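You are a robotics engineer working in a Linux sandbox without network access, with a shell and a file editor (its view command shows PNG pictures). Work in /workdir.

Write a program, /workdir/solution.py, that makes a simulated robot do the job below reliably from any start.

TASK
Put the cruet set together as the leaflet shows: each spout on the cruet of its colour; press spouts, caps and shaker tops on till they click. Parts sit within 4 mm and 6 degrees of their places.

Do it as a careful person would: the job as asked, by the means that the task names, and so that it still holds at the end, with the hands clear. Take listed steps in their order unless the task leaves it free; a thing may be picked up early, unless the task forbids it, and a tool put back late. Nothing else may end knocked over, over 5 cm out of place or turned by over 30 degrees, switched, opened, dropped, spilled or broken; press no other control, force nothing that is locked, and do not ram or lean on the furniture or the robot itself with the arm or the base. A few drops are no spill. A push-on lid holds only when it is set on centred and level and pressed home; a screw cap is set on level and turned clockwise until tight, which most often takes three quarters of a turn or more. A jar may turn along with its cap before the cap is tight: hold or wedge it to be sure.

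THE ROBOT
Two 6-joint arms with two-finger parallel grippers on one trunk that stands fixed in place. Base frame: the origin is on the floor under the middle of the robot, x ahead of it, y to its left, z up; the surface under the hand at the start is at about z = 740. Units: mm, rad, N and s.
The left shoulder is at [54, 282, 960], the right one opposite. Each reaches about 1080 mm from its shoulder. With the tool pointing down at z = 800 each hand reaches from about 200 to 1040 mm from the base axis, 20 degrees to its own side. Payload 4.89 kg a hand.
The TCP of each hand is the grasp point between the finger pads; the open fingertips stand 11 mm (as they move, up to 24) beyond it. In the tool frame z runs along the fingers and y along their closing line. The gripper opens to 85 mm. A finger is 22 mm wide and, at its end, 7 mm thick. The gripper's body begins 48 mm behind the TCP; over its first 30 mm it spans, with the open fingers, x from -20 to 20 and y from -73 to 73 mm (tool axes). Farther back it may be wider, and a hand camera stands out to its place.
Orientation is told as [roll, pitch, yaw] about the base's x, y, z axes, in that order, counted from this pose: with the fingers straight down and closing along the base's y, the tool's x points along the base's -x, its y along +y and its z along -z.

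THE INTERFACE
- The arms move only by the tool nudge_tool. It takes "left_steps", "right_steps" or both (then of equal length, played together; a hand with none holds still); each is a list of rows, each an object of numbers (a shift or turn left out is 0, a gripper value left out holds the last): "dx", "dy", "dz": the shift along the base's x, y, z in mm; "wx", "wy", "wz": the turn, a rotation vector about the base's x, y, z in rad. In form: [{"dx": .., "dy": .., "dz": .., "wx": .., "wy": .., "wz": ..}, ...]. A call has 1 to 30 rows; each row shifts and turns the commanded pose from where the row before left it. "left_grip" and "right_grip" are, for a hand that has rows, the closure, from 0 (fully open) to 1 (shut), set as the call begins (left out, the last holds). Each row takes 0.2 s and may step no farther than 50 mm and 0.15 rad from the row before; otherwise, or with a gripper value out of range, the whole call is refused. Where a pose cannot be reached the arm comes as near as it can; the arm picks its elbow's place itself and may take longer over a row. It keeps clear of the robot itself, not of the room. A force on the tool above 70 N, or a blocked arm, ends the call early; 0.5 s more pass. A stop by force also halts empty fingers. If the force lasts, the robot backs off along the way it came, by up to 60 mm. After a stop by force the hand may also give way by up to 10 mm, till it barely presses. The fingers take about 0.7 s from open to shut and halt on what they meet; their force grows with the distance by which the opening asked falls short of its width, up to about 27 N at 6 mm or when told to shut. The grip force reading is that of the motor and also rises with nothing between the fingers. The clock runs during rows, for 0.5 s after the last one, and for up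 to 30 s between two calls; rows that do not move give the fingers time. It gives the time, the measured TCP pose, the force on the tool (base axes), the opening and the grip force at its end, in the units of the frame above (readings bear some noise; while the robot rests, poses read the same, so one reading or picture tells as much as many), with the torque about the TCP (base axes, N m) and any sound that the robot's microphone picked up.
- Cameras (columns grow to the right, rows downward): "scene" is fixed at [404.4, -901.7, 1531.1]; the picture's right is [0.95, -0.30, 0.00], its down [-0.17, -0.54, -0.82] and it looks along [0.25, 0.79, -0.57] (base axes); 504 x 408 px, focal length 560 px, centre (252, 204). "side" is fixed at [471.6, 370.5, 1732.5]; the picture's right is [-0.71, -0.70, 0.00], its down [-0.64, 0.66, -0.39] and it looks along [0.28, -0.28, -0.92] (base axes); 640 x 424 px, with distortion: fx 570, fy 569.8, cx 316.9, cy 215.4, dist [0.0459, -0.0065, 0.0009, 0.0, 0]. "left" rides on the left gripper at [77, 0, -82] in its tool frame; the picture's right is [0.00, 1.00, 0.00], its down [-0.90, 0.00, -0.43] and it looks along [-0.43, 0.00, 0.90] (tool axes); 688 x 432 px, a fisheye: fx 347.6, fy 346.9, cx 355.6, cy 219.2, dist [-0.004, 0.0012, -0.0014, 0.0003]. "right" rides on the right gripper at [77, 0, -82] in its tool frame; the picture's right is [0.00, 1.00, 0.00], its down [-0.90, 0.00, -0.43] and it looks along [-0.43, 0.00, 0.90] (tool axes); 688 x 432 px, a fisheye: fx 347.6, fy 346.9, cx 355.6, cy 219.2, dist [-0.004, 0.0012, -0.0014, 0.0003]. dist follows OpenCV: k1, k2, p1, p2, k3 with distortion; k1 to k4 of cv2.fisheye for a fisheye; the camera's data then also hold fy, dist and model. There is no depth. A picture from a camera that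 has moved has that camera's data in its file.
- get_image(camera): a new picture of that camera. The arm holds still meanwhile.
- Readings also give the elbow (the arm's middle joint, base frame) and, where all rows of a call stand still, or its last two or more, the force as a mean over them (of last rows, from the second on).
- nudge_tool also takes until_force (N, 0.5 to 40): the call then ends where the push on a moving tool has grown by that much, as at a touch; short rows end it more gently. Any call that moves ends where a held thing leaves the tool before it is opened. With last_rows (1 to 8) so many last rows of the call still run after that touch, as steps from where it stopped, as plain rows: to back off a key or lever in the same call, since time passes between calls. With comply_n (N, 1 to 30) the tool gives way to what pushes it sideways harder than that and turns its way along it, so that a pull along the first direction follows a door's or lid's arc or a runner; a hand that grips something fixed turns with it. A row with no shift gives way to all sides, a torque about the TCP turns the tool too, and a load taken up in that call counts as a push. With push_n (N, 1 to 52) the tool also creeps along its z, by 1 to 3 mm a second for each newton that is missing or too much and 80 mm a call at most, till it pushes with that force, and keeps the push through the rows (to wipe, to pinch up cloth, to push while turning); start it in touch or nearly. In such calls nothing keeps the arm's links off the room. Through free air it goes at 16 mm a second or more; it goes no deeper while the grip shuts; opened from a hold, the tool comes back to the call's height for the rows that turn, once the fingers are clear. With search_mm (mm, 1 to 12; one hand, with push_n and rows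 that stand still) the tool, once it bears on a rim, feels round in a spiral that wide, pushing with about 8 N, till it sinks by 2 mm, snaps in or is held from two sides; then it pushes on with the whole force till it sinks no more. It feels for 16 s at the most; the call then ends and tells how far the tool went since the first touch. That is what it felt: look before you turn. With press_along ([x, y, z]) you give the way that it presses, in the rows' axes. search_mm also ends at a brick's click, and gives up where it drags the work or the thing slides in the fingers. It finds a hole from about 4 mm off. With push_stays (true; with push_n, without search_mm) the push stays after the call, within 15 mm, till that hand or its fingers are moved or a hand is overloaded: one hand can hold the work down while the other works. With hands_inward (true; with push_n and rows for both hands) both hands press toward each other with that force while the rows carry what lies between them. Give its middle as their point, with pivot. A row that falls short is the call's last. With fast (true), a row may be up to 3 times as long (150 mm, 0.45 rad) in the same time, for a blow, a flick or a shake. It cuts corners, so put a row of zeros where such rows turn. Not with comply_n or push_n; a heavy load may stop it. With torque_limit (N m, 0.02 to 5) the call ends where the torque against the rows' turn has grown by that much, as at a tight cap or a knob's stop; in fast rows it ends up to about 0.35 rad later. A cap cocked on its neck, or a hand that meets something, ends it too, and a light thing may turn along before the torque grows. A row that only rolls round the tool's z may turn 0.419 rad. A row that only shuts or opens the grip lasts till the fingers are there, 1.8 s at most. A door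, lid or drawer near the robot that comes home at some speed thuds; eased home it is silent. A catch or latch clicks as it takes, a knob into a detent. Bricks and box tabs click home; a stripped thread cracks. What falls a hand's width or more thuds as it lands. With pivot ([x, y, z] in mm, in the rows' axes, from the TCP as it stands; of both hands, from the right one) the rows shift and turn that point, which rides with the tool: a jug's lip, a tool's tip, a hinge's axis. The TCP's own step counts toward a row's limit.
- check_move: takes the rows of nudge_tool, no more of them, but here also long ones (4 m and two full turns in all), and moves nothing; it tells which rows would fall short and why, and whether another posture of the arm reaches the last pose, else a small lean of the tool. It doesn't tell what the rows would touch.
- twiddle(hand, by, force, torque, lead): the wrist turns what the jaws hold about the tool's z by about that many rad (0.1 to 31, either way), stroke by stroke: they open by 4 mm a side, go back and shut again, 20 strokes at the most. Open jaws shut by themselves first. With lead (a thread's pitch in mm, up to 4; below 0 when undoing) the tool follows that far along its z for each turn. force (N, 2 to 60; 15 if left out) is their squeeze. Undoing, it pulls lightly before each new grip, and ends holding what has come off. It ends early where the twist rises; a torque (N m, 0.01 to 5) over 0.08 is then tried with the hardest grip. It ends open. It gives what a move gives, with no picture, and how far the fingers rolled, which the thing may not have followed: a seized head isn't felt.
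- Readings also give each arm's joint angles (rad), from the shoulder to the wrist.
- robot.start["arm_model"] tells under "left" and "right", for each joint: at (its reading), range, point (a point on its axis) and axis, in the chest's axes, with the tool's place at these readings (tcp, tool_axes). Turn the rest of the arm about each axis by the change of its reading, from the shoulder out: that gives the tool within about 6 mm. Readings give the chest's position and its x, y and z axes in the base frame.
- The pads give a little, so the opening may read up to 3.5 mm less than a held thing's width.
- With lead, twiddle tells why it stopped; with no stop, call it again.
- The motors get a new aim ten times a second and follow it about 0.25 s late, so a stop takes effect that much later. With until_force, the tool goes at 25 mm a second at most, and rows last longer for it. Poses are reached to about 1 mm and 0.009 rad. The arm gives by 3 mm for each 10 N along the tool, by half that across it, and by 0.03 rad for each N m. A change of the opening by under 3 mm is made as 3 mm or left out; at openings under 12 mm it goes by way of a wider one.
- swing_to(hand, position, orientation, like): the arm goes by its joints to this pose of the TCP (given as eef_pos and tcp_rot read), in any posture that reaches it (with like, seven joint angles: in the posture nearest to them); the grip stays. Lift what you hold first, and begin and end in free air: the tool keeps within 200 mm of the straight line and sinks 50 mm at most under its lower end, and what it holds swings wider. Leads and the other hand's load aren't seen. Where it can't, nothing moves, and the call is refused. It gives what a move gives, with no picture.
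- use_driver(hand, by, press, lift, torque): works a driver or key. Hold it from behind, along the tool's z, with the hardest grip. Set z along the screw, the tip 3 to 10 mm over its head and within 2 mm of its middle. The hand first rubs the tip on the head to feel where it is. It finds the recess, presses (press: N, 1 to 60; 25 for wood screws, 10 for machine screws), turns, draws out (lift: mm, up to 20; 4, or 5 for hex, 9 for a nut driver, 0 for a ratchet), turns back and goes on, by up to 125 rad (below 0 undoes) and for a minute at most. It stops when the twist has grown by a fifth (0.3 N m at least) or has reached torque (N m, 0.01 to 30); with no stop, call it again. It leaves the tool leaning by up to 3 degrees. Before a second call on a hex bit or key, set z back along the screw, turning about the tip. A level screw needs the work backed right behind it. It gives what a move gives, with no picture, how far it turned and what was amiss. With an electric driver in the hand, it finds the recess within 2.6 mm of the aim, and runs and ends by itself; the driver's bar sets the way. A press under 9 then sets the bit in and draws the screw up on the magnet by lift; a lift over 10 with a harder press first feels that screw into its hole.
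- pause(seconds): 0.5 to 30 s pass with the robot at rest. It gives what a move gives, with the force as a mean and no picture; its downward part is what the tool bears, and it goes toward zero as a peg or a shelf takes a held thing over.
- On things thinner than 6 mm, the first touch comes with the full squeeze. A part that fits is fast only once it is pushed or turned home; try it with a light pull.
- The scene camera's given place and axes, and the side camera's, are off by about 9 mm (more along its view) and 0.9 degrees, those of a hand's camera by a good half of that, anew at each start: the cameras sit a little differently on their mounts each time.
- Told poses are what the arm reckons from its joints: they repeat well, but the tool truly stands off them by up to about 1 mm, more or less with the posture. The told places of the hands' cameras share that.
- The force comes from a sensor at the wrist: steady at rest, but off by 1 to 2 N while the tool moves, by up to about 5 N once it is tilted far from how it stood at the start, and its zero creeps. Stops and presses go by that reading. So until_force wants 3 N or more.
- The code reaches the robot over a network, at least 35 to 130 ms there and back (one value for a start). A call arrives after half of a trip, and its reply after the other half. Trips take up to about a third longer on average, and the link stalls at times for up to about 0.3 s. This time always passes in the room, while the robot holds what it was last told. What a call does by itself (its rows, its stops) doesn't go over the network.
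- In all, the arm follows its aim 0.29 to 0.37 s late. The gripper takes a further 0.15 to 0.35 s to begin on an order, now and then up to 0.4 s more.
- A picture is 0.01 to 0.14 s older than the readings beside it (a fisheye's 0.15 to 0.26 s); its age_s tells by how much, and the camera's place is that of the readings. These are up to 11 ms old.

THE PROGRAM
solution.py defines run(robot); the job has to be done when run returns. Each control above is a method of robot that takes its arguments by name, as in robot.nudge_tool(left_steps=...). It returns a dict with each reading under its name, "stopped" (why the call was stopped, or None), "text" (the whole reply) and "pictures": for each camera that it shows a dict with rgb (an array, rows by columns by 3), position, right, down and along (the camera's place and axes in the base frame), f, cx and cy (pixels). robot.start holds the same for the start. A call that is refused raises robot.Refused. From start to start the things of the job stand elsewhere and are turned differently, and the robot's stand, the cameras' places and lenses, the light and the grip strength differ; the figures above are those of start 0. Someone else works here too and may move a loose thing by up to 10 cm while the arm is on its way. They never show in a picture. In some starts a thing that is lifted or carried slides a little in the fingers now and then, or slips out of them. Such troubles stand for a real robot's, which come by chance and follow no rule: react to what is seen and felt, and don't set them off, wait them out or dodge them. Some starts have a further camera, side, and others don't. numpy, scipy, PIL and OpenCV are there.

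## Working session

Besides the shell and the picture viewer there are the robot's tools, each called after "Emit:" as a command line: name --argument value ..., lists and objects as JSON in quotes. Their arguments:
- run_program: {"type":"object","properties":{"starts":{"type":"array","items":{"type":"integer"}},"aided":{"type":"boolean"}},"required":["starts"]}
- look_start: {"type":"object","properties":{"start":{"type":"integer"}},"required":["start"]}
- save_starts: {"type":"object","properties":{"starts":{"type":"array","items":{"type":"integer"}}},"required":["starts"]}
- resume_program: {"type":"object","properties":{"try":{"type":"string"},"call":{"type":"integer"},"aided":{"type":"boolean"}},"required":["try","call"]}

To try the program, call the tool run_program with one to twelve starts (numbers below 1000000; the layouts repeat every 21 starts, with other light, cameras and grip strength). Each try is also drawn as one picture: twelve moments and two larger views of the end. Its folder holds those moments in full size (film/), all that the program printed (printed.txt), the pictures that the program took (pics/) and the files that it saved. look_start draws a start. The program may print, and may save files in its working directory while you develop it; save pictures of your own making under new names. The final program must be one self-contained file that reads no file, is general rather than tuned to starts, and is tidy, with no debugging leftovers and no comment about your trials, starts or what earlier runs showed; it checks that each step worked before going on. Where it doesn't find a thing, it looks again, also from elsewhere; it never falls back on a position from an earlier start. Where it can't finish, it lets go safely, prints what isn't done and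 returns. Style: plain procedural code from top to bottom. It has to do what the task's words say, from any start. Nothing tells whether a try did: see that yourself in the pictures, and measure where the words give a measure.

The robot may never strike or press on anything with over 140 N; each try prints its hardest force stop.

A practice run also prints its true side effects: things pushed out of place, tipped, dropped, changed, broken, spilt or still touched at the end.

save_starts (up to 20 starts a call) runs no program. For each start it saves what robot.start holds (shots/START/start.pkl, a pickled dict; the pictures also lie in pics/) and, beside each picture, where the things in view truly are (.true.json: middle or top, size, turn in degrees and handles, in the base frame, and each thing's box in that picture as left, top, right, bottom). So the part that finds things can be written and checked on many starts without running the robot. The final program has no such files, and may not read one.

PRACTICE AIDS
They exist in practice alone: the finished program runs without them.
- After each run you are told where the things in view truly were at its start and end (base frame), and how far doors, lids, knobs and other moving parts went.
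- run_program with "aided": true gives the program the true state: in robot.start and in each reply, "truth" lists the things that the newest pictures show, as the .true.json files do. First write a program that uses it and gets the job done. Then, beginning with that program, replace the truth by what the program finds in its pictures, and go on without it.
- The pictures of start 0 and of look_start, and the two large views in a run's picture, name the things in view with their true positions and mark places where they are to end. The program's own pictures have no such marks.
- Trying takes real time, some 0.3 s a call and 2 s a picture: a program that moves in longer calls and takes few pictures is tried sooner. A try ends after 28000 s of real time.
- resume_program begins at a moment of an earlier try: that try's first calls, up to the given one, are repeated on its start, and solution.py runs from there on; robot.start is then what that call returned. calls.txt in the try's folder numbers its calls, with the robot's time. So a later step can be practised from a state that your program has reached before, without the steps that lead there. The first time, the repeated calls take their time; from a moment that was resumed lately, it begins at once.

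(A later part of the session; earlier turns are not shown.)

View /workdir/runs/045_start154/film.png

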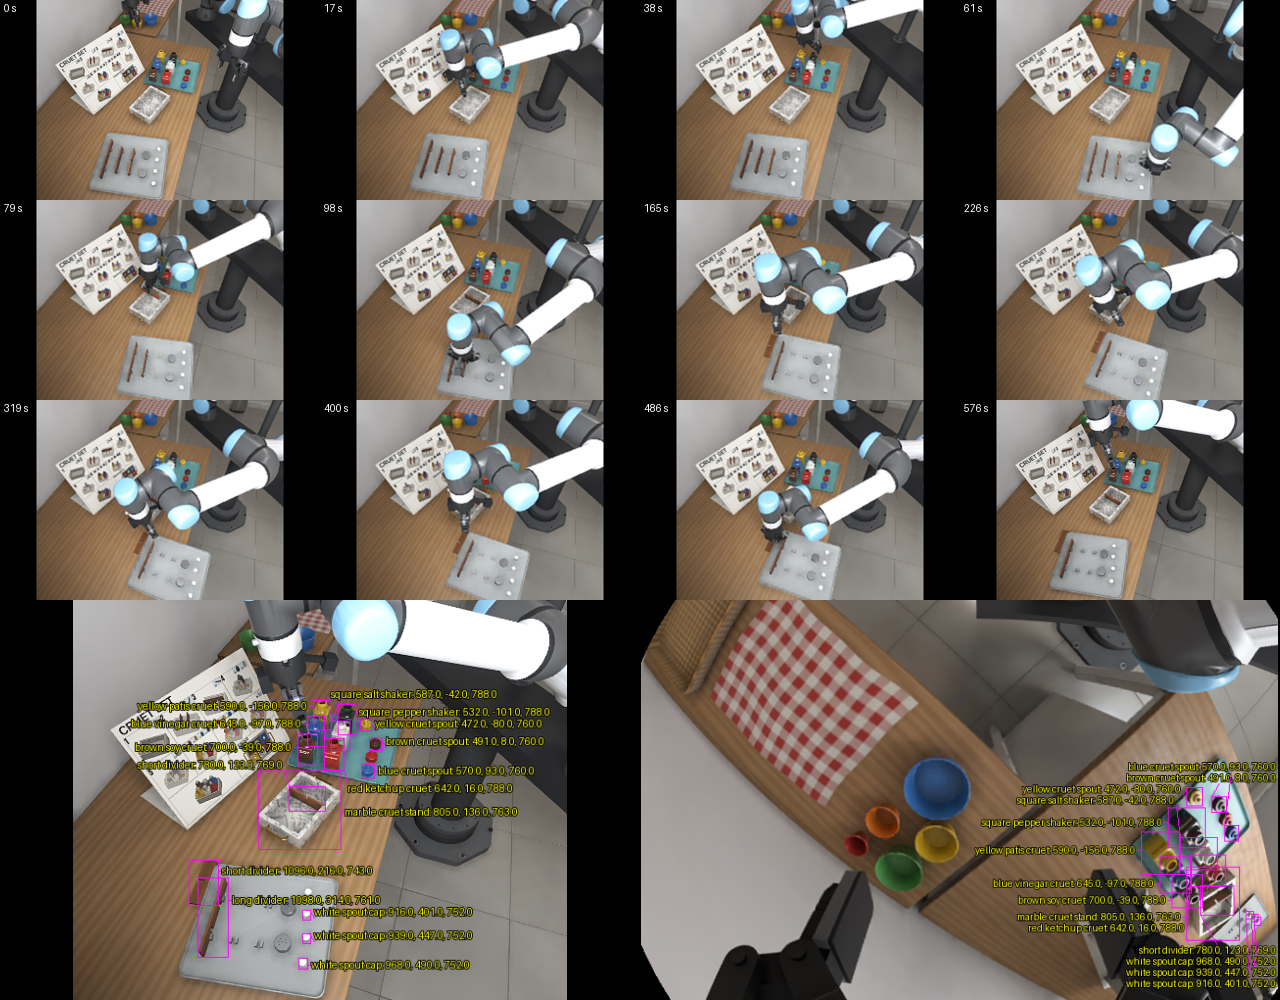

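```bash
cd /workdir; awk '{printf "%s:%s:%s ", $1,$2,substr($4,1,5)}' runs/045_start154/calls.txt | fold -w 200; echo; ls runs/045_start154/pics | grep png | tr '\n' ' '; cat hooks.py; cat exp11.py
```

```text
1:3.1:nudge 2:5.9:nudge 3:6.0:get_i 4:11.0:nudge 5:11.1:get_i 6:14.5:nudge 7:14.6:get_i 8:17.3:nudge 9:17.4:get_i 10:20.0:nudge 11:20.1:get_i 12:23.7:nudge 13:23.8:get_i 14:30.2:nudge 15:30.3:get_i 16
:34.5:nudge 17:34.6:get_i 18:37.6:nudge 19:37.7:get_i 20:44.5:nudge 21:44.5:get_i 22:47.5:nudge 23:47.6:get_i 24:55.2:nudge 25:56.8:nudge 26:58.1:nudge 27:61.5:nudge 28:62.8:nudge 29:63.9:nudge 30:66.
6:nudge 31:66.8:get_i 32:68.6:nudge 33:70.4:nudge 34:71.7:nudge 35:73.1:nudge 36:78.6:nudge 37:78.7:get_i 38:80.3:nudge 39:80.4:get_i 40:82.2:nudge 41:85.7:nudge 42:87.1:nudge 43:89.0:nudge 44:89.1:ge
t_i 45:92.9:nudge 46:93.0:get_i 47:94.8:nudge 48:96.6:nudge 49:97.9:nudge 50:99.3:nudge 51:101.1:nudge 52:102.7:pause 53:106.8:nudge 54:107.0:get_i 55:109.9:nudge 56:110.1:get_i 57:143.1:nudge 58:143.
2:get_i 59:146.1:nudge 60:146.2:get_i 61:150.2:nudge 62:150.3:get_i 63:155.1:nudge 64:156.7:nudge 65:160.8:nudge 66:161.8:nudge 67:164.8:nudge 68:164.9:get_i 69:167.8:nudge 70:167.9:get_i 71:200.1:nud
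ge 72:200.2:get_i 73:203.1:nudge 74:203.2:get_i 75:207.2:nudge 76:207.3:get_i 77:211.9:nudge 78:213.9:nudge 79:218.0:nudge 80:218.9:nudge 81:222.5:nudge 82:222.6:get_i 83:225.6:nudge 84:225.7:get_i 85
:257.4:nudge 86:257.5:get_i 87:260.5:nudge 88:260.6:get_i 89:264.5:nudge 90:264.6:get_i 91:268.6:nudge 92:270.5:nudge 93:276.2:nudge 94:277.8:nudge 95:283.1:nudge 96:283.3:get_i 97:286.2:nudge 98:286.
4:get_i 99:318.7:nudge 100:318.8:get_i 101:321.8:nudge 102:321.9:get_i 103:325.8:nudge 104:325.9:get_i 105:329.8:nudge 106:331.5:nudge 107:337.2:nudge 108:338.8:nudge 109:341.9:nudge 110:342.0:get_i 1
11:345.0:nudge 112:345.1:get_i 113:378.1:nudge 114:378.2:get_i 115:381.1:nudge 116:381.2:get_i 117:385.2:nudge 118:385.3:get_i 119:389.7:nudge 120:391.4:nudge 121:393.2:nudge 122:395.1:nudge 123:396.6
:nudge 124:400.4:nudge 125:400.5:get_i 126:403.4:nudge 127:403.6:get_i 128:435.7:nudge 129:435.8:get_i 130:438.8:nudge 131:438.9:get_i 132:442.8:nudge 133:442.9:get_i 134:447.3:nudge 135:449.0:nudge 1
36:450.3:nudge 137:452.3:nudge 138:453.8:nudge 139:458.4:nudge 140:458.5:get_i 141:461.4:nudge 142:461.6:get_i 143:471.0:nudge 144:471.1:get_i 145:474.1:nudge 146:474.2:get_i 147:478.1:nudge 148:478.2
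:get_i 149:482.3:nudge 150:484.1:nudge 151:485.9:nudge 152:488.1:nudge 153:489.6:nudge 154:495.1:nudge 155:495.2:get_i 156:498.2:nudge 157:498.3:get_i 158:530.6:nudge 159:530.8:get_i 160:533.7:nudge 1
61:533.8:get_i 162:537.8:nudge 163:537.9:get_i 164:541.9:nudge 165:543.6:nudge 166:549.3:nudge 167:550.9:nudge 168:553.8:nudge 169:553.9:get_i 170:556.3:nudge 171:557.9:nudge 172:559.5:nudge 173:563.4
:nudge 174:565.2:nudge 175:566.1:nudge 176:568.4:nudge 177:568.5:get_i 178:571.3:nudge 179:571.4:get_i 180:574.5:nudge 181:574.7:get_i 182:576.2:nudge 
000_left.png 000_right.png 000_scene.png 000_side.png 004_left.png 007_left.png 009_left.png 012_left.png 014_left.png 017_left.png 020_left.png 022_left.png 025_left.png 028_left.png 030_left.png 041_left.png 049_left.png 051_left.png 057_left.png 060_left.png 070_left.png 072_left.png 075_left.png 077_left.png 079_left.png 087_left.png 089_left.png 092_left.png 094_left.png 096_left.png 103_left.png 106_left.png 109_left.png 111_left.png 113_left.png 120_left.png 122_left.png 125_left.png 127_left.png 129_left.png 136_left.png 138_left.png 141_left.png 143_left.png 145_left.png 153_left.png 155_left.png 158_left.png 160_left.png 162_left.png 169_left.png 172_left.png 174_left.png 176_left.png 178_left.png 186_left.png 188_left.png 191_left.png 193_left.png 195_left.png 201_left.png 210_left.png 212_left.png 214_left.png 
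# ---- DEV HOOKS
import pickle as _pk, time as _tm, copy as _cp
np.set_printoptions(precision=2,suppress=True,linewidth=250)
_LOG=open('log.txt','w'); _N={'v':0,'c':0}
def log(*a): print(re_.sub(r'np.float\d+\(([^)]*)\)',lambda m:'%.2f'%float(m[1]),' '.join(map(str,a))),file=_LOG,flush=True)
import re as re_
def _snap(): return {k:v for k,v in state.items() if k not in('robot','reply')}
_send=send
def send(rows,**o):
    ok=_send(rows,**o); r=state['reply']; h=state['hand']; _N['c']+=(len(rows)+29)//30
    extra=[l for l in r['text'].split('\n') if not l.startswith(('t:','left_','right_','chest','left joints','right joints','stops so far'))]
    ex=' | '.join(extra).replace("the force on the tool changed by as much as was asked; the commanded pose now lies on the row's line, as far along as the tool got",'TOUCH').replace(' (left hand)','')
    d=np.sum(rows,0); o={k:round(v,2) if isinstance(v,float) else v for k,v in o.items()}
    log(f"  #{_N['c']} {'R ' if h=='right' else ''}t={r['t']} n={len(rows)} d={np.round(d[:3],1)} {o if o else ''} p={r[h+'_eef_pos']} F={r[h+'_wrist_force']} w={r[h+'_gripper_width']} {ex}".replace(', ',','))
    return ok
_look=look
def look():
    v=_look(); _N['v']+=1; _N['c']+=1
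    d={k:x for k,x in v.items() if k not in('image','rgb','clear')}; d['mount']=state['mount']; d['truth']=state['reply'].get('truth'); d['state']=_snap(); d['call']=_N['c']
    _pk.dump(d,open(f"v{_N['v']:03d}.pkl",'wb')); cv2.imwrite(f"v{_N['v']:03d}.png",v['rgb'][:,:,::-1])
    v['n']=_N['v']
    log(f"  #{_N['c']} VIEW {_N['v']}")
    return v
def logtruth(step):
    h=state['held']
    if h:
        p,ax=measured_pose(); e=dict(h,place=p+ax@h['place'],axes=ax@h['axes'])
        for t in state['reply'].get('truth',[]):
            if np.linalg.norm(np.array(t['centre'])-middle_of(e))<11: log('   TRUTH',t['name'],t['centre'],t['yaw'],'tilt',t['tilt'],'off',ax.T@(t['centre']-middle_of(e)))
def show(f): return f"{f['shape']} {f['place']} yaw {np.degrees(yaw_of(f['axes'])):.1f} score {f['score']:.2f} n {f.get('count')}"
def _truth(shape,p):
    keys={'short':'short','long':'long','cap':'spout cap','spout':'cruet spout','top':'shaker top'}
    return [(t['name'][:12],t['centre'],t['tilt']) for t in state['reply'].get('truth',[]) if (keys[shape] in t['name'] if shape in keys else t['name'].endswith(('cruet','shaker'))) and (t['tilt']>3 or apart(t['centre'],p)<60)]
def logsearch(kind,place): log('SURVEYED',place,_truth(kind[0],place))

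def run(robot):
    state.update(_pk.load(open('/workdir/s124.pkl','rb')))
    state.update(robot=robot,reply=robot.start); take_hand('left')
    state['last seen']=at_height(reading('eef_pos'),TABLE)
    step=STEPS[10]; log('=====',step['name'])
    if not do_step(step): log('FAILED',step['name'])
    put_tray_back(); print(step['name'],'->',state['seated'][-1]['name'])
```

```bash
cd /workdir && sed -n 1,140p src/a_head.py
```

```text
"""Puts the cruet set together in the order of its leaflet, with one arm and that arm's hand camera."""
import cv2
import numpy as np
from scipy.optimize import least_squares, linear_sum_assignment
from scipy.spatial.transform import Rotation

# Heights in the base frame (mm).
TABLE = 740.0
TRAY_FLOOR = TABLE + 4
STAND_FLOOR = TABLE + 12

# The leaflet: the cell of each bottle in the stand, and for each step the part, what carries it and its foot there.
CELLS = {'brown': (-56, 28), 'black': (0, 28), 'blue': (56, 28),
         'yellow': (-56, -28), 'white': (0, -28), 'red': (56, -28)}
SHAKERS, CRUETS = ('black', 'white'), ('brown', 'blue', 'yellow', 'red')
STEPS = ([dict(name=f'short divider {k + 1}', shape='short', on='stand', foot=(x, 0, 12), yaw=np.pi / 2)
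          for k, x in enumerate((-28, 28))]
         + [dict(name='long divider', shape='long', on='stand', foot=(0, 0, 12))]
         + [dict(name=f'{c} bottle', shape='bottle', colour=c, on='stand', foot=(*CELLS[c], 12)) for c in SHAKERS]
         + [dict(name=f'{c} shaker top', shape='top', on=f'{c} bottle', foot=(0, 0, 76)) for c in SHAKERS]
         + [dict(name=f'{c} bottle', shape='bottle', colour=c, on='stand', foot=(*CELLS[c], 12)) for c in CRUETS]
         + [dict(name=f'{c} spout', shape='spout', colour=c, on=f'{c} bottle', foot=(0, 0, 76)) for c in CRUETS]
         + [dict(name=f'{c} spout cap', shape='cap', on=f'{c} spout', foot=(0, 0, 22)) for c in CRUETS])
# Colours as the logarithms of red to green, of blue to green and of brightness to that of the whole picture.
COLOURS = {'black': (0, 0, -0.6), 'white': (0, 0, 0.65), 'brown': (0.33, -0.18, -0.45), 'red': (0.95, -0.06, -0.1),
           'yellow': (0.15, -0.9, 0.35), 'blue': (-0.4, 0.42, 0.1)}
# The hues of the wooden and of the plain parts, and how far the light may change them.
HUES = {'short': (0.48, -0.43, 0.52), 'long': (0.48, -0.43, 0.52), 'top': (0, 0, 0.3), 'cap': (0, 0, 0.3)}
# For each part: the fingertips' height over its foot, its width there, the opening to come with, how deep it goes in.
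GRIPS = {'short': (21, 6, 22, 34), 'long': (21, 6, 22, 34), 'bottle': (67, 33.6, 47, 34),
         'top': (1.5, 35.7, 46, 12), 'spout': (1.5, 35.7, 46, 12), 'cap': (1.5, 16, 27, 10)}
DIVIDERS, LIDS = ('short', 'long'), ('top', 'spout', 'cap')
TRAYS = {'teal': ('bottle', 'spout'), 'grey': ('long', 'short', 'top', 'cap')}

# A shape is a stack of solids (foot, top, half length, half width, corner radius) over the middle of its foot.
SOLIDS = {
    'stand': [(0, 46, 93, 65, 0)],
    'tray': [(0, 12, 130, 150, 18)],
    'easel': [(0, 100, 260, 130, 0), (100, 200, 260, 90, 0), (200, 330, 260, 50, 0)],
    'short': [(0, 34, 56, 3, 0)],
    'long': [(0, 34, 84, 3, 0)],
    'bottle': [(1.3, 59, 23, 23, 2.5), (59, 76.2, 16.6, 16.6, 16.6), (76.2, 88, 12.8, 12.8, 12.8)],
    'spout': [(0, 14.5, 18, 18, 18), (14.5, 22, 8, 8, 8), (22, 31, 4, 4, 4)],
    'top': [(0, 14.5, 18, 18, 18)],
    'cap': [(0, 14.6, 8.1, 8.1, 8.1)],
    'clip': [(0, 10, 6.5, 8.5, 0)],
}
HOLLOWS = {'stand': (12, 60, 81, 53, 0), 'tray': (4, 30, 126, 146, 14)}
# Further level lines (height, half length, half width, corner radius) that show on a shape.
LINES = {'stand': [(46, 81, 53, 0)], 'bottle': [(88, 10.4, 10.4, 10.4)],
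         'spout': [(32, 1.3, 1.3, 1.3), (0, 14.3, 14.3, 14.3)], 'top': [(16, 16.6, 16.6, 16.6), (0, 14.3, 14.3, 14.3)],
         'cap': [(16, 6.8, 6.8, 6.8), (0, 4.2, 4.2, 4.2)]}
# The sides of the dividers' notches (place along the divider, foot, top).
NOTCHES = {'short': [(x, 17, 34) for x in (-3.5, 3.5)], 'long': [(x, 0, 17) for x in (-31.5, -24.5, 24.5, 31.5)]}
# The angles by which a fallen part may be tipped over, and turned about its own axis or, a divider, sloped.
TIPS = {**{divider: [(0, 0), (1.57, 0), (0, 0.33), (1.57, 0.33)] for divider in DIVIDERS},
        'bottle': [(0, 0), (0.4, 0), (1.1, 0), (1.1, 0.78), (1.57, 0), (1.57, 0.78), (1.9, 0)],
        **{lid: [(angle, 0) for angle in (0, 0.7, 1.57, 2.31, np.pi)] for lid in LIDS}}
# The lines by which a shape is first spotted, and those along which its colour is read.
MARKS = {'stand': [(46, 93, 65, 0), (46, 81, 53, 0)], 'tray': [(12, 130, 150, 18)], 'short': [(34, 56, 3, 0)],
         'long': [(34, 84, 3, 0)], 'bottle': [(88, 13.3, 13.3, 13.3), (88, 10.3, 10.3, 10.3)],
         'spout': [(15, 17.8, 17.8, 17.8)], 'top': [(15, 17.5, 17.5, 17.5)], 'cap': [(15, 7.7, 7.7, 7.7)]}
FLAT_MARKS = {'short': [(6, 56, 17, 0)], 'long': [(6, 84, 17, 0)]}
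FACES = {'bottle': [(65, 20, 20, 4), (65, 18.5, 18.5, 8), (76.5, 15.3, 15.3, 15.3), (71, 17, 17, 17), (82, 14, 14, 14)],
         'spout': [(16, r, r, r) for r in (11, 13, 15)], 'top': [(16, r, r, r) for r in (5, 11, 14)],
         'cap': [(16, r, r, r) for r in (2, 5)], 'short': [(34, 50, 1, 0)], 'long': [(34, 78, 1, 0)]}
# How well a standing part has to show to be believed, where it is expected (glare may hide much) and elsewhere.
NEEDED_SCORES = {'short': (0.22, 0.22), 'long': (0.26, 0.26), 'bottle': (0.17, 0.22),
                 'top': (0.08, 0.28), 'spout': (0.17, 0.28), 'cap': (0.08, 0.31)}
# The turn after which a shape looks the same (0 if it is round).
PERIOD = {'stand': np.pi, 'tray': np.pi, 'short': np.pi, 'long': np.pi, 'bottle': np.pi / 2,
          'spout': 0, 'top': 0, 'cap': 0}

UP = np.array([0.0, 0.0, 1.0])
POINTING_DOWN = np.diag([-1.0, 1.0, -1.0])
PARKING = np.array([320.0, -560.0, 1200.0])
CHEST_CLEARANCE = 260.0
WORST_HOLD = 12.0
HANDOVER = np.array([450.0, 0.0, 1120.0])
CAMERA_PLACE = np.array([77.0, 0.0, -82.0])
CAMERA_AXES = Rotation.from_euler('xz', [-25.47, 90], degrees=True).as_matrix()

state = {}


def turn(vector):
    return Rotation.from_rotvec(vector).as_matrix()


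def spin(yaw):
    return turn([0, 0, yaw])


def heading(yaw):
    return np.array([np.cos(yaw), np.sin(yaw), 0.0])


def yaw_of(axes):
    return np.arctan2(axes[1, 0], axes[0, 0])


def tool_axes(yaw, pitch=0.0, roll=0.0):
    return Rotation.from_euler('xyz', [roll, pitch, yaw]).as_matrix() @ POINTING_DOWN


def at_height(point, z):
    return np.array([point[0], point[1], z], float)


def apart(a, b):
    return np.hypot(a[0] - b[0], a[1] - b[1])


def fingertip(width):
    """How far the fingertips stand beyond the TCP at this opening."""
    return np.interp(width, [0, 9, 17, 34, 43, 51, 69, 85], [24, 24.6, 24.4, 23.3, 22.4, 20.8, 17, 11])


def hand_boxes(width):
    """The fingers and their links as boxes in the tool frame: (x from, x to, y from, y to, z from, z to)."""
    gap, tip = width / 2, fingertip(width)
    boxes = [(-11.5, 11.5, gap - 0.3, gap + 8, tip - 39, tip + 0.3), (-14, 14, gap + 6, gap + 16, tip - 48, tip - 12),
             (-20, 20, min(gap + 2, 22), gap + 40, -62, tip - 46)]
    return boxes + [(a, b, -d, -c, e, f) for a, b, c, d, e, f in boxes]


def thing(shape, place, axes, **more):
    return dict(shape=shape, place=np.array(place, float), axes=axes, **more)


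def upright(item):
    return item['axes'][2, 2] > 0.9


def height_of(shape):
    return SOLIDS[shape][-1][1]


def middle_of(item):
    return item['place'] + item['axes'][:, 2] * height_of(item['shape']) / 2
```

```bash
cd /workdir && sed -n 1,330p src/e_hands.py
```

```text
# ---------------------------------------------------------------- taking hold

def hand_points(width):
    """Points on the fingers, the gripper's body, the camera and the wrist, in the tool frame."""
    boxes = [(box, 5) for box in hand_boxes(width)[::3]] + [(box, 9) for box in hand_boxes(width)]
    boxes += [((-20, 20, -45, 45, -78, -48), 14), ((-40, 40, -45, 45, -160, -78), 20),
              ((55, 105, -24, 24, -120, -70), 12), ((-45, 45, -45, 45, -290, -160), 30)]
    grids = [np.meshgrid(*[np.linspace(a, b, int((b - a) / step) + 2) for a, b in np.reshape(box, (3, 2))])
             for box, step in boxes]
    return np.vstack([np.reshape(grid, (3, -1)).T for grid in grids])


def room_for(points, place, axes, others):
    """How far these points of the hand stay from other things, and those behind the fingers from the table."""
    world = place + points @ axes.T
    extent = np.linalg.norm((world - place)[:, :2], axis=1).max() + 30
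    gaps = [distance_to(other, world).min() for other in others
            if other['shape'] != 'tray' and apart(other['place'], place) < radius_of(other['shape']) + extent]
    above = world[world[:, 2] > state['stand']['place'][2] + 7]
    gaps += [distance_to(other, above).min() + 1 for other in others if other['shape'] == 'tray']
    return min(gaps + [world[points[:, 2] < -20, 2].min() - TRAY_FLOOR - 8])


def grasp_place(part, axes, along=0.0):
    """Where the TCP has to be to hold an upright part with the tool at these axes."""
    height, width = GRIPS[part['shape']][:2]
    tips = part['place'] + part['axes'] @ [along, 0, height + 11 * abs(axes[:, 0] @ part['axes'][:, 2])]
    return tips - fingertip(width) * axes[:, 2]


def seat_for(step, support, yaw=0.0):
    return thing(step['shape'], support['place'] + support['axes'] @ step['foot'],
                 support['axes'] @ spin(step.get('yaw', 0.0) + yaw))


def support_of(step):
    return state['stand'] if step['on'] == 'stand' else next(part for part in seated() if part['name'] == step['on'])


def plan_grasp(part, step):
    """Chooses a hold that suits both the part's place and its seat. None if the arm does not reach them."""
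    shape, support = part['shape'], support_of(step)
    yaws = np.arange(0, 2 * np.pi - 0.01, np.pi if shape in DIVIDERS else np.pi / 12)
    turns = np.arange(0, 2 * np.pi - 0.01, PERIOD[shape] or np.pi / 12)
    now = posture(state['place'], state['axes'])[1]

    def poses(item, pitch, along, rise):
        result = {}
        for k, yaw in enumerate(yaws):
            axes = item['axes'] @ tool_axes(yaw, pitch)
            place = grasp_place(item, axes, along)
            if reachable(place, axes) and reachable(place + rise * UP, axes, 808):
                result[k] = place, axes, posture(place, axes)[1]
        return result

    plans = []
    for pitch in (0, 0.15, 0.3, 0.45) + ((-0.15, -0.3) if len(yaws) > 2 else ()):
        for along in (0, 54, -54) if shape == 'long' else [0]:
            takes = poses(part, pitch, along, 50)
            puts = {}
            for turned in turns:
                if PERIOD[shape] or not puts:
                    puts[turned] = poses(seat_for(step, support, turned), pitch, along, 60)
                for k, take in takes.items():
                    put = puts[turned].get(k) if PERIOD[shape] else puts[0].get((k + round(turned * 12 / np.pi)) % 24)
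                    if put:
                        cost = (4 * abs(pitch) - 1.5 * min(pitch, 0) + abs(along) / 20 + 0.25 * abs(take[2] - now)
                                + 0.4 * abs(put[2] - take[2]) + 0.1 * abs(put[2]))
                        plans.append((cost, dict(yaw=yaws[k], pitch=pitch, along=along, turn=turned), take, put))
    hands = hand_points(GRIPS[shape][2]), hand_points(GRIPS[shape][1] + 8)
    neighbours = known(part), known(support if shape in LIDS else part)
    rooms, best = {}, (np.inf, None)
    for cost, plan, take, put in sorted(plans, key=lambda plan: plan[0]):
        if cost > best[0]:
            break
        for pose, points, others in zip((take, put), hands, neighbours):
            if id(pose) not in rooms:
                rooms[id(pose)] = room_for(points, *pose[:2], others)
            cost += max(0, 5 - rooms[id(pose)]) ** 2 / 6
        if cost < best[0]:
            best = cost, dict(plan, cost=cost)
    return best[1]


def forget(part):
    state['loose'] = [other for other in state['loose'] if other is not part]
    state['last seen'] = part['place']


def pick_up(part, plan):
    """Goes over the part, measures it there and takes it. Tells whether it is held."""
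    shape = part['shape']
    height, width, wide, _ = GRIPS[shape]
    down, up = height_of(shape) - height, part['axes'][:, 2]
    axes = part['axes'] @ tool_axes(plan['yaw'], plan['pitch'])
    hover = grasp_place(part, axes, plan['along']) + (down + 22) * up
    if shape in DIVIDERS:
        hover += 50 * axes[:, 1] * np.sign(axes[:, 1] @ (state['shoulder'] - hover))
    forget(part)
    if not travel(hover, axes, clear_height(), still=3, **grip(wide)):
        return False
    view, yaws = look(), (-0.06, -0.03, 0, 0.03, 0.06) if PERIOD[shape] else [0]
    near, moved = (measure(view, part, radius, known(), yaws) for radius in (5, 15))
    found = moved if moved['score'] > near['score'] + 0.08 else near
    #log 'PICK', show(found), found['place'] - part['place']
    if found['score'] < 0.12 or (shape in DIVIDERS and crowded(found, state['loose'])):
        return False
    axes = found['axes'] @ tool_axes(plan['yaw'], plan['pitch'])
    place = grasp_place(found, axes, plan['along'])
    move((place + (down + 8) * up, axes), step=25, still=2)
    if move((place + (down + 3) * up, axes), (place, axes), step=8, still=1, until_force=8):
        set_opening(0)
        if abs(opening() - width) < 4:
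            offset = axes.T @ (found['place'] - measured_pose()[0]) * [1, 0, 1]
            state['held'] = dict(found, place=offset, axes=axes.T @ found['axes'], turn=plan['turn'])
            shift(14 * up, step=7)
            return bool(state['held'])
        set_opening(wide)
    shift(50 * up)
    return False


def in_hand(view):
    """A list of what the fingers hold, in the base frame."""
    held = state['held']
    return [dict(held, place=view['tcp'] + view['tool'] @ held['place'], axes=view['tool'] @ held['axes'],
                 pivot=view['tcp'] + 14 * view['tool'][:, 2])] if held else []


def note_held(view, found):
    if found['score'] > 0.17:
        tool = view['tool']
        state['held'].update(place=tool.T @ (found['place'] - view['tcp']), axes=tool.T @ found['axes'])


def measure_divider(view, play):
    """Measures how far the held divider has slid lengthwise, which its ends show, and how it lies across."""
    expected = in_hand(view)[0]
    points, ways = outline(view, expected)
    ends = np.abs(ways[:, 1]) > 0.9
    slides = np.arange(-play, play + 0.1, 0.25)
    shifts = slides[:, None] * expected['axes'][:, 0]
    scores = edge_score(view, expected, points[ends], ways[ends], shifts) if ends.any() else 0
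    guess = dict(expected, place=expected['place'] + shifts[np.argmax(scores - 0.03 * (slides / play) ** 2)])
    found = fit([view], guess, [0.4, 0.5, 0.7, 0, 0, 0.006], frame=expected['axes'])
    #log 'HELD', '%.2f n %d' % (found['score'], found['count']), (found['place'] - expected['place']) @ expected['axes'], 'yaw', np.degrees(yaw_of(expected['axes'].T @ found['axes'])).round(2)
    note_held(view, found)


def slid_pose(view, expected, tilts, sideways):
    """The best fit of the held part as it may have slid up or down, twisted, tilted and slid sideways in the pads."""
    tool = view['tool']
    frame = np.c_[np.cross(tool[:, 1], UP), tool[:, 1], UP]
    slides = np.array([[x, 0, z] for x in sideways for z in np.arange(-12, 8.1, 1.0)])
    twists = np.arange(-0.24, 0.25, 0.04) if PERIOD[expected['shape']] else [0]
    best = (-np.inf, expected)
    for tilt in tilts:
        rotation = turn(tilt * tool[:, 1])
        for twist in twists:
            guess = dict(expected, place=expected['pivot'] + rotation @ (expected['place'] - expected['pivot']),
                         axes=rotation @ expected['axes'] @ spin(twist))
            points, ways = outline(view, guess, step=2.5)
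            if len(points) >= 12:
                scores = edge_score(view, guess, points, ways, slides @ frame.T, 1.3)
                scores -= 0.006 * np.abs(slides).sum(1) + 0.1 * abs(twist) + 0.3 * abs(tilt)
                if scores.max() > best[0]:
                    best = scores.max(), dict(guess, place=guess['place'] + frame @ slides[scores.argmax()])
    return fit([view], best[1], [0.4, 0.3, 1, 0, 0.004, 0.02 * (len(twists) > 1)], frame=frame)


def measure_held(view, in_doubt):
    """Measures how a bottle or lid sits between the pads. A large slide has to show clearly to be believed."""
    expected = in_hand(view)[0]
    foot = min(SOLIDS[expected['shape']], key=lambda solid: abs(2 * solid[2] - view['opening']))[0]
    tips = (view['tcp'] + fingertip(view['opening']) * view['tool'][:, 2] - expected['place'])[2]
    if foot > 10 and tips < foot:
        expected['place'] = expected['place'] - (foot + 4 - tips) * UP
        note_held(view, dict(expected, score=1))
        #log 'NOTE narrower hold', view['opening']
    found = slid_pose(view, expected, [0], [0])
    if in_doubt or found['score'] < 0.2:
        free = slid_pose(view, expected, np.arange(-0.24, 0.25, 0.06), np.arange(-6, 6.1, 0.75))
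        if free['score'] > max(0.25, 1.15 * found['score'] + 0.04):
            found = free
    #log 'HELD', '%.2f n %d' % (found['score'], found['count']), view['tool'].T @ (found['place'] - expected['place']), np.degrees(Rotation.from_matrix(view['tool'].T @ found['axes'] @ state['held']['axes'].T).as_rotvec()).round(1)
    note_held(view, found)


def tool_for(seat):
    """The tool's pose that brings the held part to this pose."""
    axes = seat['axes'] @ state['held']['axes'].T
    return seat['place'] - axes @ state['held']['place'], axes


def let_go():
    """Opens the fingers a little and lifts them clear."""
    shape = state['held']['shape']
    state['held'] = None
    set_opening(max(GRIPS[shape][1], opening()) + 8)
    move((state['place'] + 12 * UP, state['axes']), (drawn_in(state['place'] + 48 * UP, state['axes']), state['axes']),
         step=20, still=3)


# ---------------------------------------------------------------- standing fallen parts up

def room_at(part, others):
    """How much more room a part has round it than it needs to stand level and to be taken again."""
    rims = rims_of(part)
    gaps = [np.abs(beside(tray, rims)).min() - 8 for name, tray in state['trays'].items() if name == 'teal']
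    gaps += [beside(tray, rims).min() - 8 for name, tray in state['trays'].items() if name == 'grey']
    gaps += [distance_to(other, rims).min() - 22 for other in others if other['shape'] not in HOLLOWS]
    return min(gaps + [beside(state['stand'], rims).min() - 30])


def set_down(pitch):
    """Puts the held part on a free spot of the table or the teal tray, with the tool at this pitch, and gives it."""
    held, others = state['held'], known() + [state['easel']]
    options = []
    for yaw in np.arange(0, 2 * np.pi, np.pi / 6):
        axes = tool_axes(yaw, pitch)
        low = (rims_of(held) @ axes.T)[:, 2].min()
        for site in [on_floor(on_table(x, y)) for x in range(-120, 121, 30) for y in range(-390, 391, 30)]:
            place = at_height(site - axes @ middle_of(held), site[2] - low)
            if reachable(place, axes, 760) and reachable(at_height(place, 950), axes):
                cost = (abs(apart(place, state['shoulder']) - 600) / 200 + 0.3 * abs(posture(place, axes)[1])
                        + (held['shape'] in LIDS and not tray_under(site)))
                options.append((cost, place, axes))
    points, best = hand_points(opening() + 10), (-np.inf, state['place'], state['axes'])
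    for _, place, axes in sorted(options, key=lambda option: option[0]):
        part = dict(held, place=place + axes @ held['place'], axes=axes @ held['axes'])
        room = room_at(part, others)
        if room > best[0]:
            room = min(room, room_for(points, place, axes, others) - 3)
        if room > best[0] and abs(part['axes'][2, 2]) < 0.5:
            room = min(room, 3.5 - plan_rescue(part)['cost'])
        if room > best[0]:
            best = room, place, axes
        if room > 0:
            break
    _, place, axes = best
    #log 'SETDOWN', round(best[0], 1), place, angles_of(place, axes), posture(place, axes)
    travel(place + 25 * UP, axes, clear_height() + 40)
    if state['held']:
        move((place - 12 * UP, axes), step=5, until_force=6)
    if not state['held']:
        return None
    let_go()
    axes, middle = axes @ held['axes'], place + axes @ middle_of(held)
    part = dict(held, axes=spin(yaw_of(axes)) if axes[2, 2] > 0.85 else axes)
    state['loose'].append(rested(dict(part, place=middle - part['axes'][:, 2] * height_of(part['shape']) / 2)))
    return state['loose'][-1]


def holds_on(part):
    """The holds to try on a fallen part: the tool's axes, the point held, the pitch for setting it down and a cost."""
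    shape, axes = part['shape'], part['axes']
    if shape in DIVIDERS:
        across = heading(yaw_of(axes) + np.pi / 2)
        if axes[2, 2] < -0.1:
            across = axes[:, 2] * np.sign(axes[:, 2] @ across)
        frame = np.c_[axes[:, 0], across, np.cross(axes[:, 0], across)]
        return [(frame @ tool_axes(yaw, pitch), middle_of(part) + along * axes[:, 0], 0.0, abs(along) / 20 + abs(pitch))
                for along in (0, 10, -10, 20, -20) for yaw in (0, np.pi) for pitch in (0, 0.3, -0.3)]
    middle = part['place'] + 0.6 * SOLIDS[shape][0][1] * axes[:, 2]
    holds = [(tool_axes(yaw), middle, 0.0, 6) for yaw in np.arange(0, 2 * np.pi, np.pi / 12) if shape == 'cap']
    for angle in np.arange(-3.15, 3.1, 0.15):
        pitch = np.clip(angle, -0.6, 1.1)
        stands = abs(angle - pitch) < (0.45 if shape in LIDS else 0.15)
        pitch = pitch if stands else angle - np.sign(angle) * np.pi / 2
        cost = 0.5 * pitch ** 2 + (2 * abs(angle - pitch) if stands else 4)
        if -0.61 < pitch < 1.11:
            holds += [(axes @ tool_axes(twist, angle), middle, pitch, cost)
                      for twist in np.arange(0, 2 * np.pi - 0.01, PERIOD[shape] or np.pi / 12)]
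    return holds


def plan_rescue(part, ignored=()):
    """Chooses a hold on a fallen part, and the pitch at which it will stand, or else lie in a better place."""
    shape = part['shape']
    _, top, _, half, _ = SOLIDS[shape][0]
    others = [other for other in known(part) if all(other is not each for each in ignored)] + clips() + [state['easel']]
    best = dict(cost=np.inf, room=-np.inf)
    for axes, middle, pitch, cost in holds_on(part):
        width = np.abs(axes[:, 1] @ part['axes']) @ [0, 2 * half, top] if shape in DIVIDERS else 2 * half
        tips = middle + (6 if shape in LIDS else 10) * axes[:, 2]
        too_low = max(0, on_floor(middle)[2] + 0.5 + np.abs(axes[2, :2]) @ [11.5, width / 2 + 8] - tips[2])
        place = tips - (fingertip(width) + too_low / max(0.3, -axes[2, 2])) * axes[:, 2]
        cost += 4 * (1 + axes[2, 2]) + 30 * axes[2, 1] ** 2
        if axes[2, 2] < -0.35 and cost < best['cost'] and reachable(place, axes) and reachable(place + 50 * UP, axes):
            for wide in (width + 20, width + 10):
                room = room_for(hand_points(wide), place, axes, others)
                total = cost + max(0, 3 - room) ** 2 / 4 + 5 / (wide - width) + abs(axes[2, 1]) * (wide - width) / 4
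                if total < best['cost']:
                    best = dict(place=place, axes=axes, pitch=pitch, width=width, wide=wide, room=room, cost=total)
    return best


def drag(part, axes, by):
    """Presses lightly on a fallen part with shut fingers and drags it along."""
    place = at_height(middle_of(part), rims_of(part)[:, 2].max()) - fingertip(0) * axes[:, 2]
    #log 'DRAG', by
    note_tray()
    if travel(place + 15 * UP, axes, clear_height(), **grip(0)) and not shift(-30 * UP, step=4, until_force=4):
        shift(by, step=3, push_n=4)
    shift(30 * UP)


def make_room(part, plan):
    """Drags a fallen part into reach, off a wall or off its edge, or sets a neighbour aside. Tells whether it tried."""
    middle, movable = middle_of(part), [other for other in state['loose'] if upright(other)]
    free = plan_rescue(part, movable)
    if free['cost'] == np.inf:
        drag(part, tool_axes(bearing_at(middle), -0.45), -50 * heading(bearing_at(middle)))
    elif free['cost'] + 1.5 < plan['cost']:
        points = hand_points(free['wide'])
        other = min(movable, key=lambda other: room_for(points, free['place'], free['axes'], [other]))
        hold = plan_grasp(other, dict(still_wanted(other['shape'])[0], on='stand', foot=(0, 0, 100)))
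        #log 'ASIDE', show(other), hold
        if not hold:
            return False
        if pick_up(other, hold):
            set_down(hold['pitch'])
    elif plan['cost'] > WORST_HOLD or (part['shape'] in DIVIDERS and state['searches'] % 3):
        length, axes = part['axes'][:, 2], tool_axes(bearing_at(middle))
        if part['shape'] in DIVIDERS:
            length, axes = part['axes'][:, 0], plan['axes']
        across = heading(np.arctan2(length[1], length[0]) + np.pi / 2)
        drag(part, axes, 15 * max((across, -across), key=lambda way: min(
```

```bash
cd /workdir && python3 build.py hooks.py; cat build.py
```

```text
import sys,glob,re
def source(dev):
    out=[];skip=False
    for f in sorted(glob.glob('/workdir/src/*.py')):
        for l in open(f):
            t=l.strip(); ind=l[:len(l)-len(l.lstrip())]
            if t=='#if dev': skip=not dev
            elif t=='#endif': skip=False
            elif skip: pass
            elif t.startswith('#log-truth '): out+=[f'{ind}logtruth({t[11:]})\n']*dev
            elif t.startswith('#log-search '): out+=[f'{ind}logsearch({t[12:]})\n']*dev
            elif t.startswith('#log '): out+=[f'{ind}log({t[5:]})\n']*dev
            else: out.append(l)
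    return ''.join(out)
if __name__=='__main__':
    src=source(len(sys.argv)>1)
    for f in sys.argv[1:]: src+=open('/workdir/'+f).read()
    open('/workdir/solution.py','w').write(src.rstrip('\n')+'\n')
    compile(src,'s','exec')
```

Emit:
run_program --starts '[154]' --aided true

```text
start 154: the program ran to its end; ended at 679 s after 432 calls; force stops 0; side effects: none; picture: runs/046_start154/film.png
truly, at the start (base frame, mm): marble cruet stand middle [805.0, 136.0, 763.0], turned -151.0 degrees; short divider middle [1010.0, 379.0, 761.0], turned -125.0 degrees; short divider middle [1055.0, 348.0, 761.0], turned -125.0 degrees; long divider middle [1100.0, 316.0, 761.0], turned -125.0 degrees; brown soy cruet middle [700.0, -39.0, 788.0], turned -133.0 degrees; blue vinegar cruet middle [645.0, -97.0, 788.0], turned -133.0 degrees; yellow patis cruet middle [590.0, -156.0, 788.0], turned -133.0 degrees; red ketchup cruet middle [642.0, 16.0, 788.0], turned -133.0 degrees; square salt shaker middle [587.0, -42.0, 788.0], turned -133.0 degrees; square pepper shaker middle [532.0, -101.0, 788.0], turned -133.0 degrees; brown cruet spout middle [491.0, 8.0, 760.0], turned -133.0 degrees; white spout cap middle [964.0, 502.0, 752.0], turned -125.0 degrees; blue cruet spout middle [570.0, 93.0, 760.0], turned -133.0 degrees; white spout cap middle [936.0, 462.0, 752.0], turned -125.0 degrees; yellow cruet spout middle [472.0, -80.0, 760.0], turned 58.0 degrees; white spout cap middle [907.0, 421.0, 752.0], turned -125.0 degrees
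truly, at the end (base frame, mm): marble cruet stand middle [805.0, 136.0, 763.0], turned -151.0 degrees; short divider middle [780.0, 123.0, 769.0], turned 119.0 degrees; short divider middle [829.0, 149.0, 769.0], turned -61.0 degrees; long divider middle [805.0, 136.0, 769.0], turned -152.0 degrees; brown soy cruet middle [742.0, 133.0, 796.0], turned -151.0 degrees; blue vinegar cruet middle [841.0, 187.0, 796.0], turned -151.0 degrees; yellow patis cruet middle [769.0, 84.0, 796.0], turned -152.0 degrees; red ketchup cruet middle [868.0, 138.0, 796.0], turned -152.0 degrees; square salt shaker middle [818.0, 111.0, 796.0], turned -151.0 degrees; square pepper shaker middle [792.0, 160.0, 796.0], turned -152.0 degrees; brown cruet spout middle [742.0, 133.0, 844.0], turned -104.0 degrees; white spout cap middle [868.0, 138.0, 858.0], turned -157.0 degrees; blue cruet spout middle [841.0, 187.0, 844.0], turned -120.0 degrees; white spout cap middle [769.0, 84.0, 858.0], turned -157.0 degrees; yellow cruet spout middle [769.0, 84.0, 844.0], turned 87.0 degrees; white spout cap middle [841.0, 187.0, 858.0], turned -158.0 degrees
The cruet set is put together.
```

```bash
cd /workdir; grep -n "=====\|FAILED\|SURVEYED\|left the tool\|DRAG\|SETDOWN" runs/046_start154/log.txt | head -30 | cut -c1-220; sed -n '/===== short divider 2/,/===== long/p' runs/046_start154/log.txt | cut -c1-230 | head -50
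```

```text
55:===== short divider 1
92:===== short divider 2
115:===== long divider
151:===== black bottle
172:===== white bottle
193:===== black shaker top
232:===== white shaker top
271:===== brown bottle
295:SURVEYED [701.8 -33.6 740. ] [('brown soy cr', [700.0, -39.0, 788.0], 0)]
316:===== blue bottle
337:===== yellow bottle
358:===== red bottle
379:===== brown spout
417:===== blue spout
457:===== yellow spout
497:===== red spout
536:===== brown spout cap
560:===== blue spout cap
662:===== yellow spout cap
687:===== red spout cap
712:===== end
===== short divider 2
PLAN {'yaw': 3.14, 'pitch': 0, 'along': 0, 'turn': 0.00, 'cost': 1.03}
  #54 t=103.5 n=15 d=[138.9 319.2 -22.8] {'left_grip': 0.74} p=[919.3,441.5,824.5] F=[0.4,0.4,0.6] w=22.1 
  #55 VIEW 18
PICK short [961.26 413.45 744.14] yaw 54.7 score 0.46 n 181 [1.06 0.63 0.  ]
  #56 t=105.5 n=5 d=[ 41.9 -28.1 -14. ]  p=[961.1,413.4,810.3] F=[-0.5,0.1,-0.2] w=22.1 
  #57 t=107.2 n=5 d=[  0.1   0.  -20.9] {'until_force': 8} p=[960.9,413.4,789.8] F=[0.1,-0.1,0.0] w=22.1 
  #58 t=108.8 n=1 d=[0. 0. 0.] {'left_grip': 1.0} p=[961.0,413.5,789.7] F=[0.5,0.3,0.0] w=5.9 
  #59 t=110.1 n=3 d=[ 0.  0. 14.]  p=[960.9,413.7,803.7] F=[0.1,0.4,-1.0] w=5.9 
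  #60 t=114.1 n=16 d=[-123.1 -280.1   42.2]  p=[838.6,133.8,846.0] F=[-0.2,0.8,0.4] w=5.9 
  #61 VIEW 19
HELD 0.49 n 114 [ 0.18 -0.22 -0.48] yaw -0.17
  #62 t=115.7 n=4 d=[-8.8 15.   0.3]  p=[829.4,148.4,846.3] F=[1.1,-0.1,-0.2] w=5.9 
  #63 VIEW 20
stand stand [804.88 135.58 740.14] yaw 28.4 score 0.46 n 567 [-0.19 -0.1   0.  ]
  #64 t=117.6 n=5 d=[-0.   0.  -9.1]  p=[829.7,148.7,836.9] F=[-0.5,0.0,0.3] w=5.9 
  #65 t=121.0 n=13 d=[ -0.1  -0.1 -43.8] {'until_force': 4} p=[829.9,148.7,797.8] F=[-0.1,0.8,1.7] w=5.9 stopped in row 13: TOUCH
TOUCH short divider 2 -0.4 [ 0.44  0.17 -0.38]
   TRUTH short divider [829.0, 149.0, 769.0] -61.0 tilt 0 off [ 0.41 -0.92 -0.24]
  #66 t=122.4 n=1 d=[0. 0. 0.] {'left_grip': 0.84} p=[829.8,148.7,797.8] F=[-0.3,0.5,1.0] w=13.9 
  #67 t=124.3 n=6 d=[ 0.  0. 48.]  p=[829.6,148.7,846.4] F=[0.0,0.6,0.5] w=13.9 
  #68 VIEW 21
RESULT short [829.18 150.1  752.14] yaw 118.4 score 0.34 n 194 [-0.34  1.21  0.  ]
===== long divider
```

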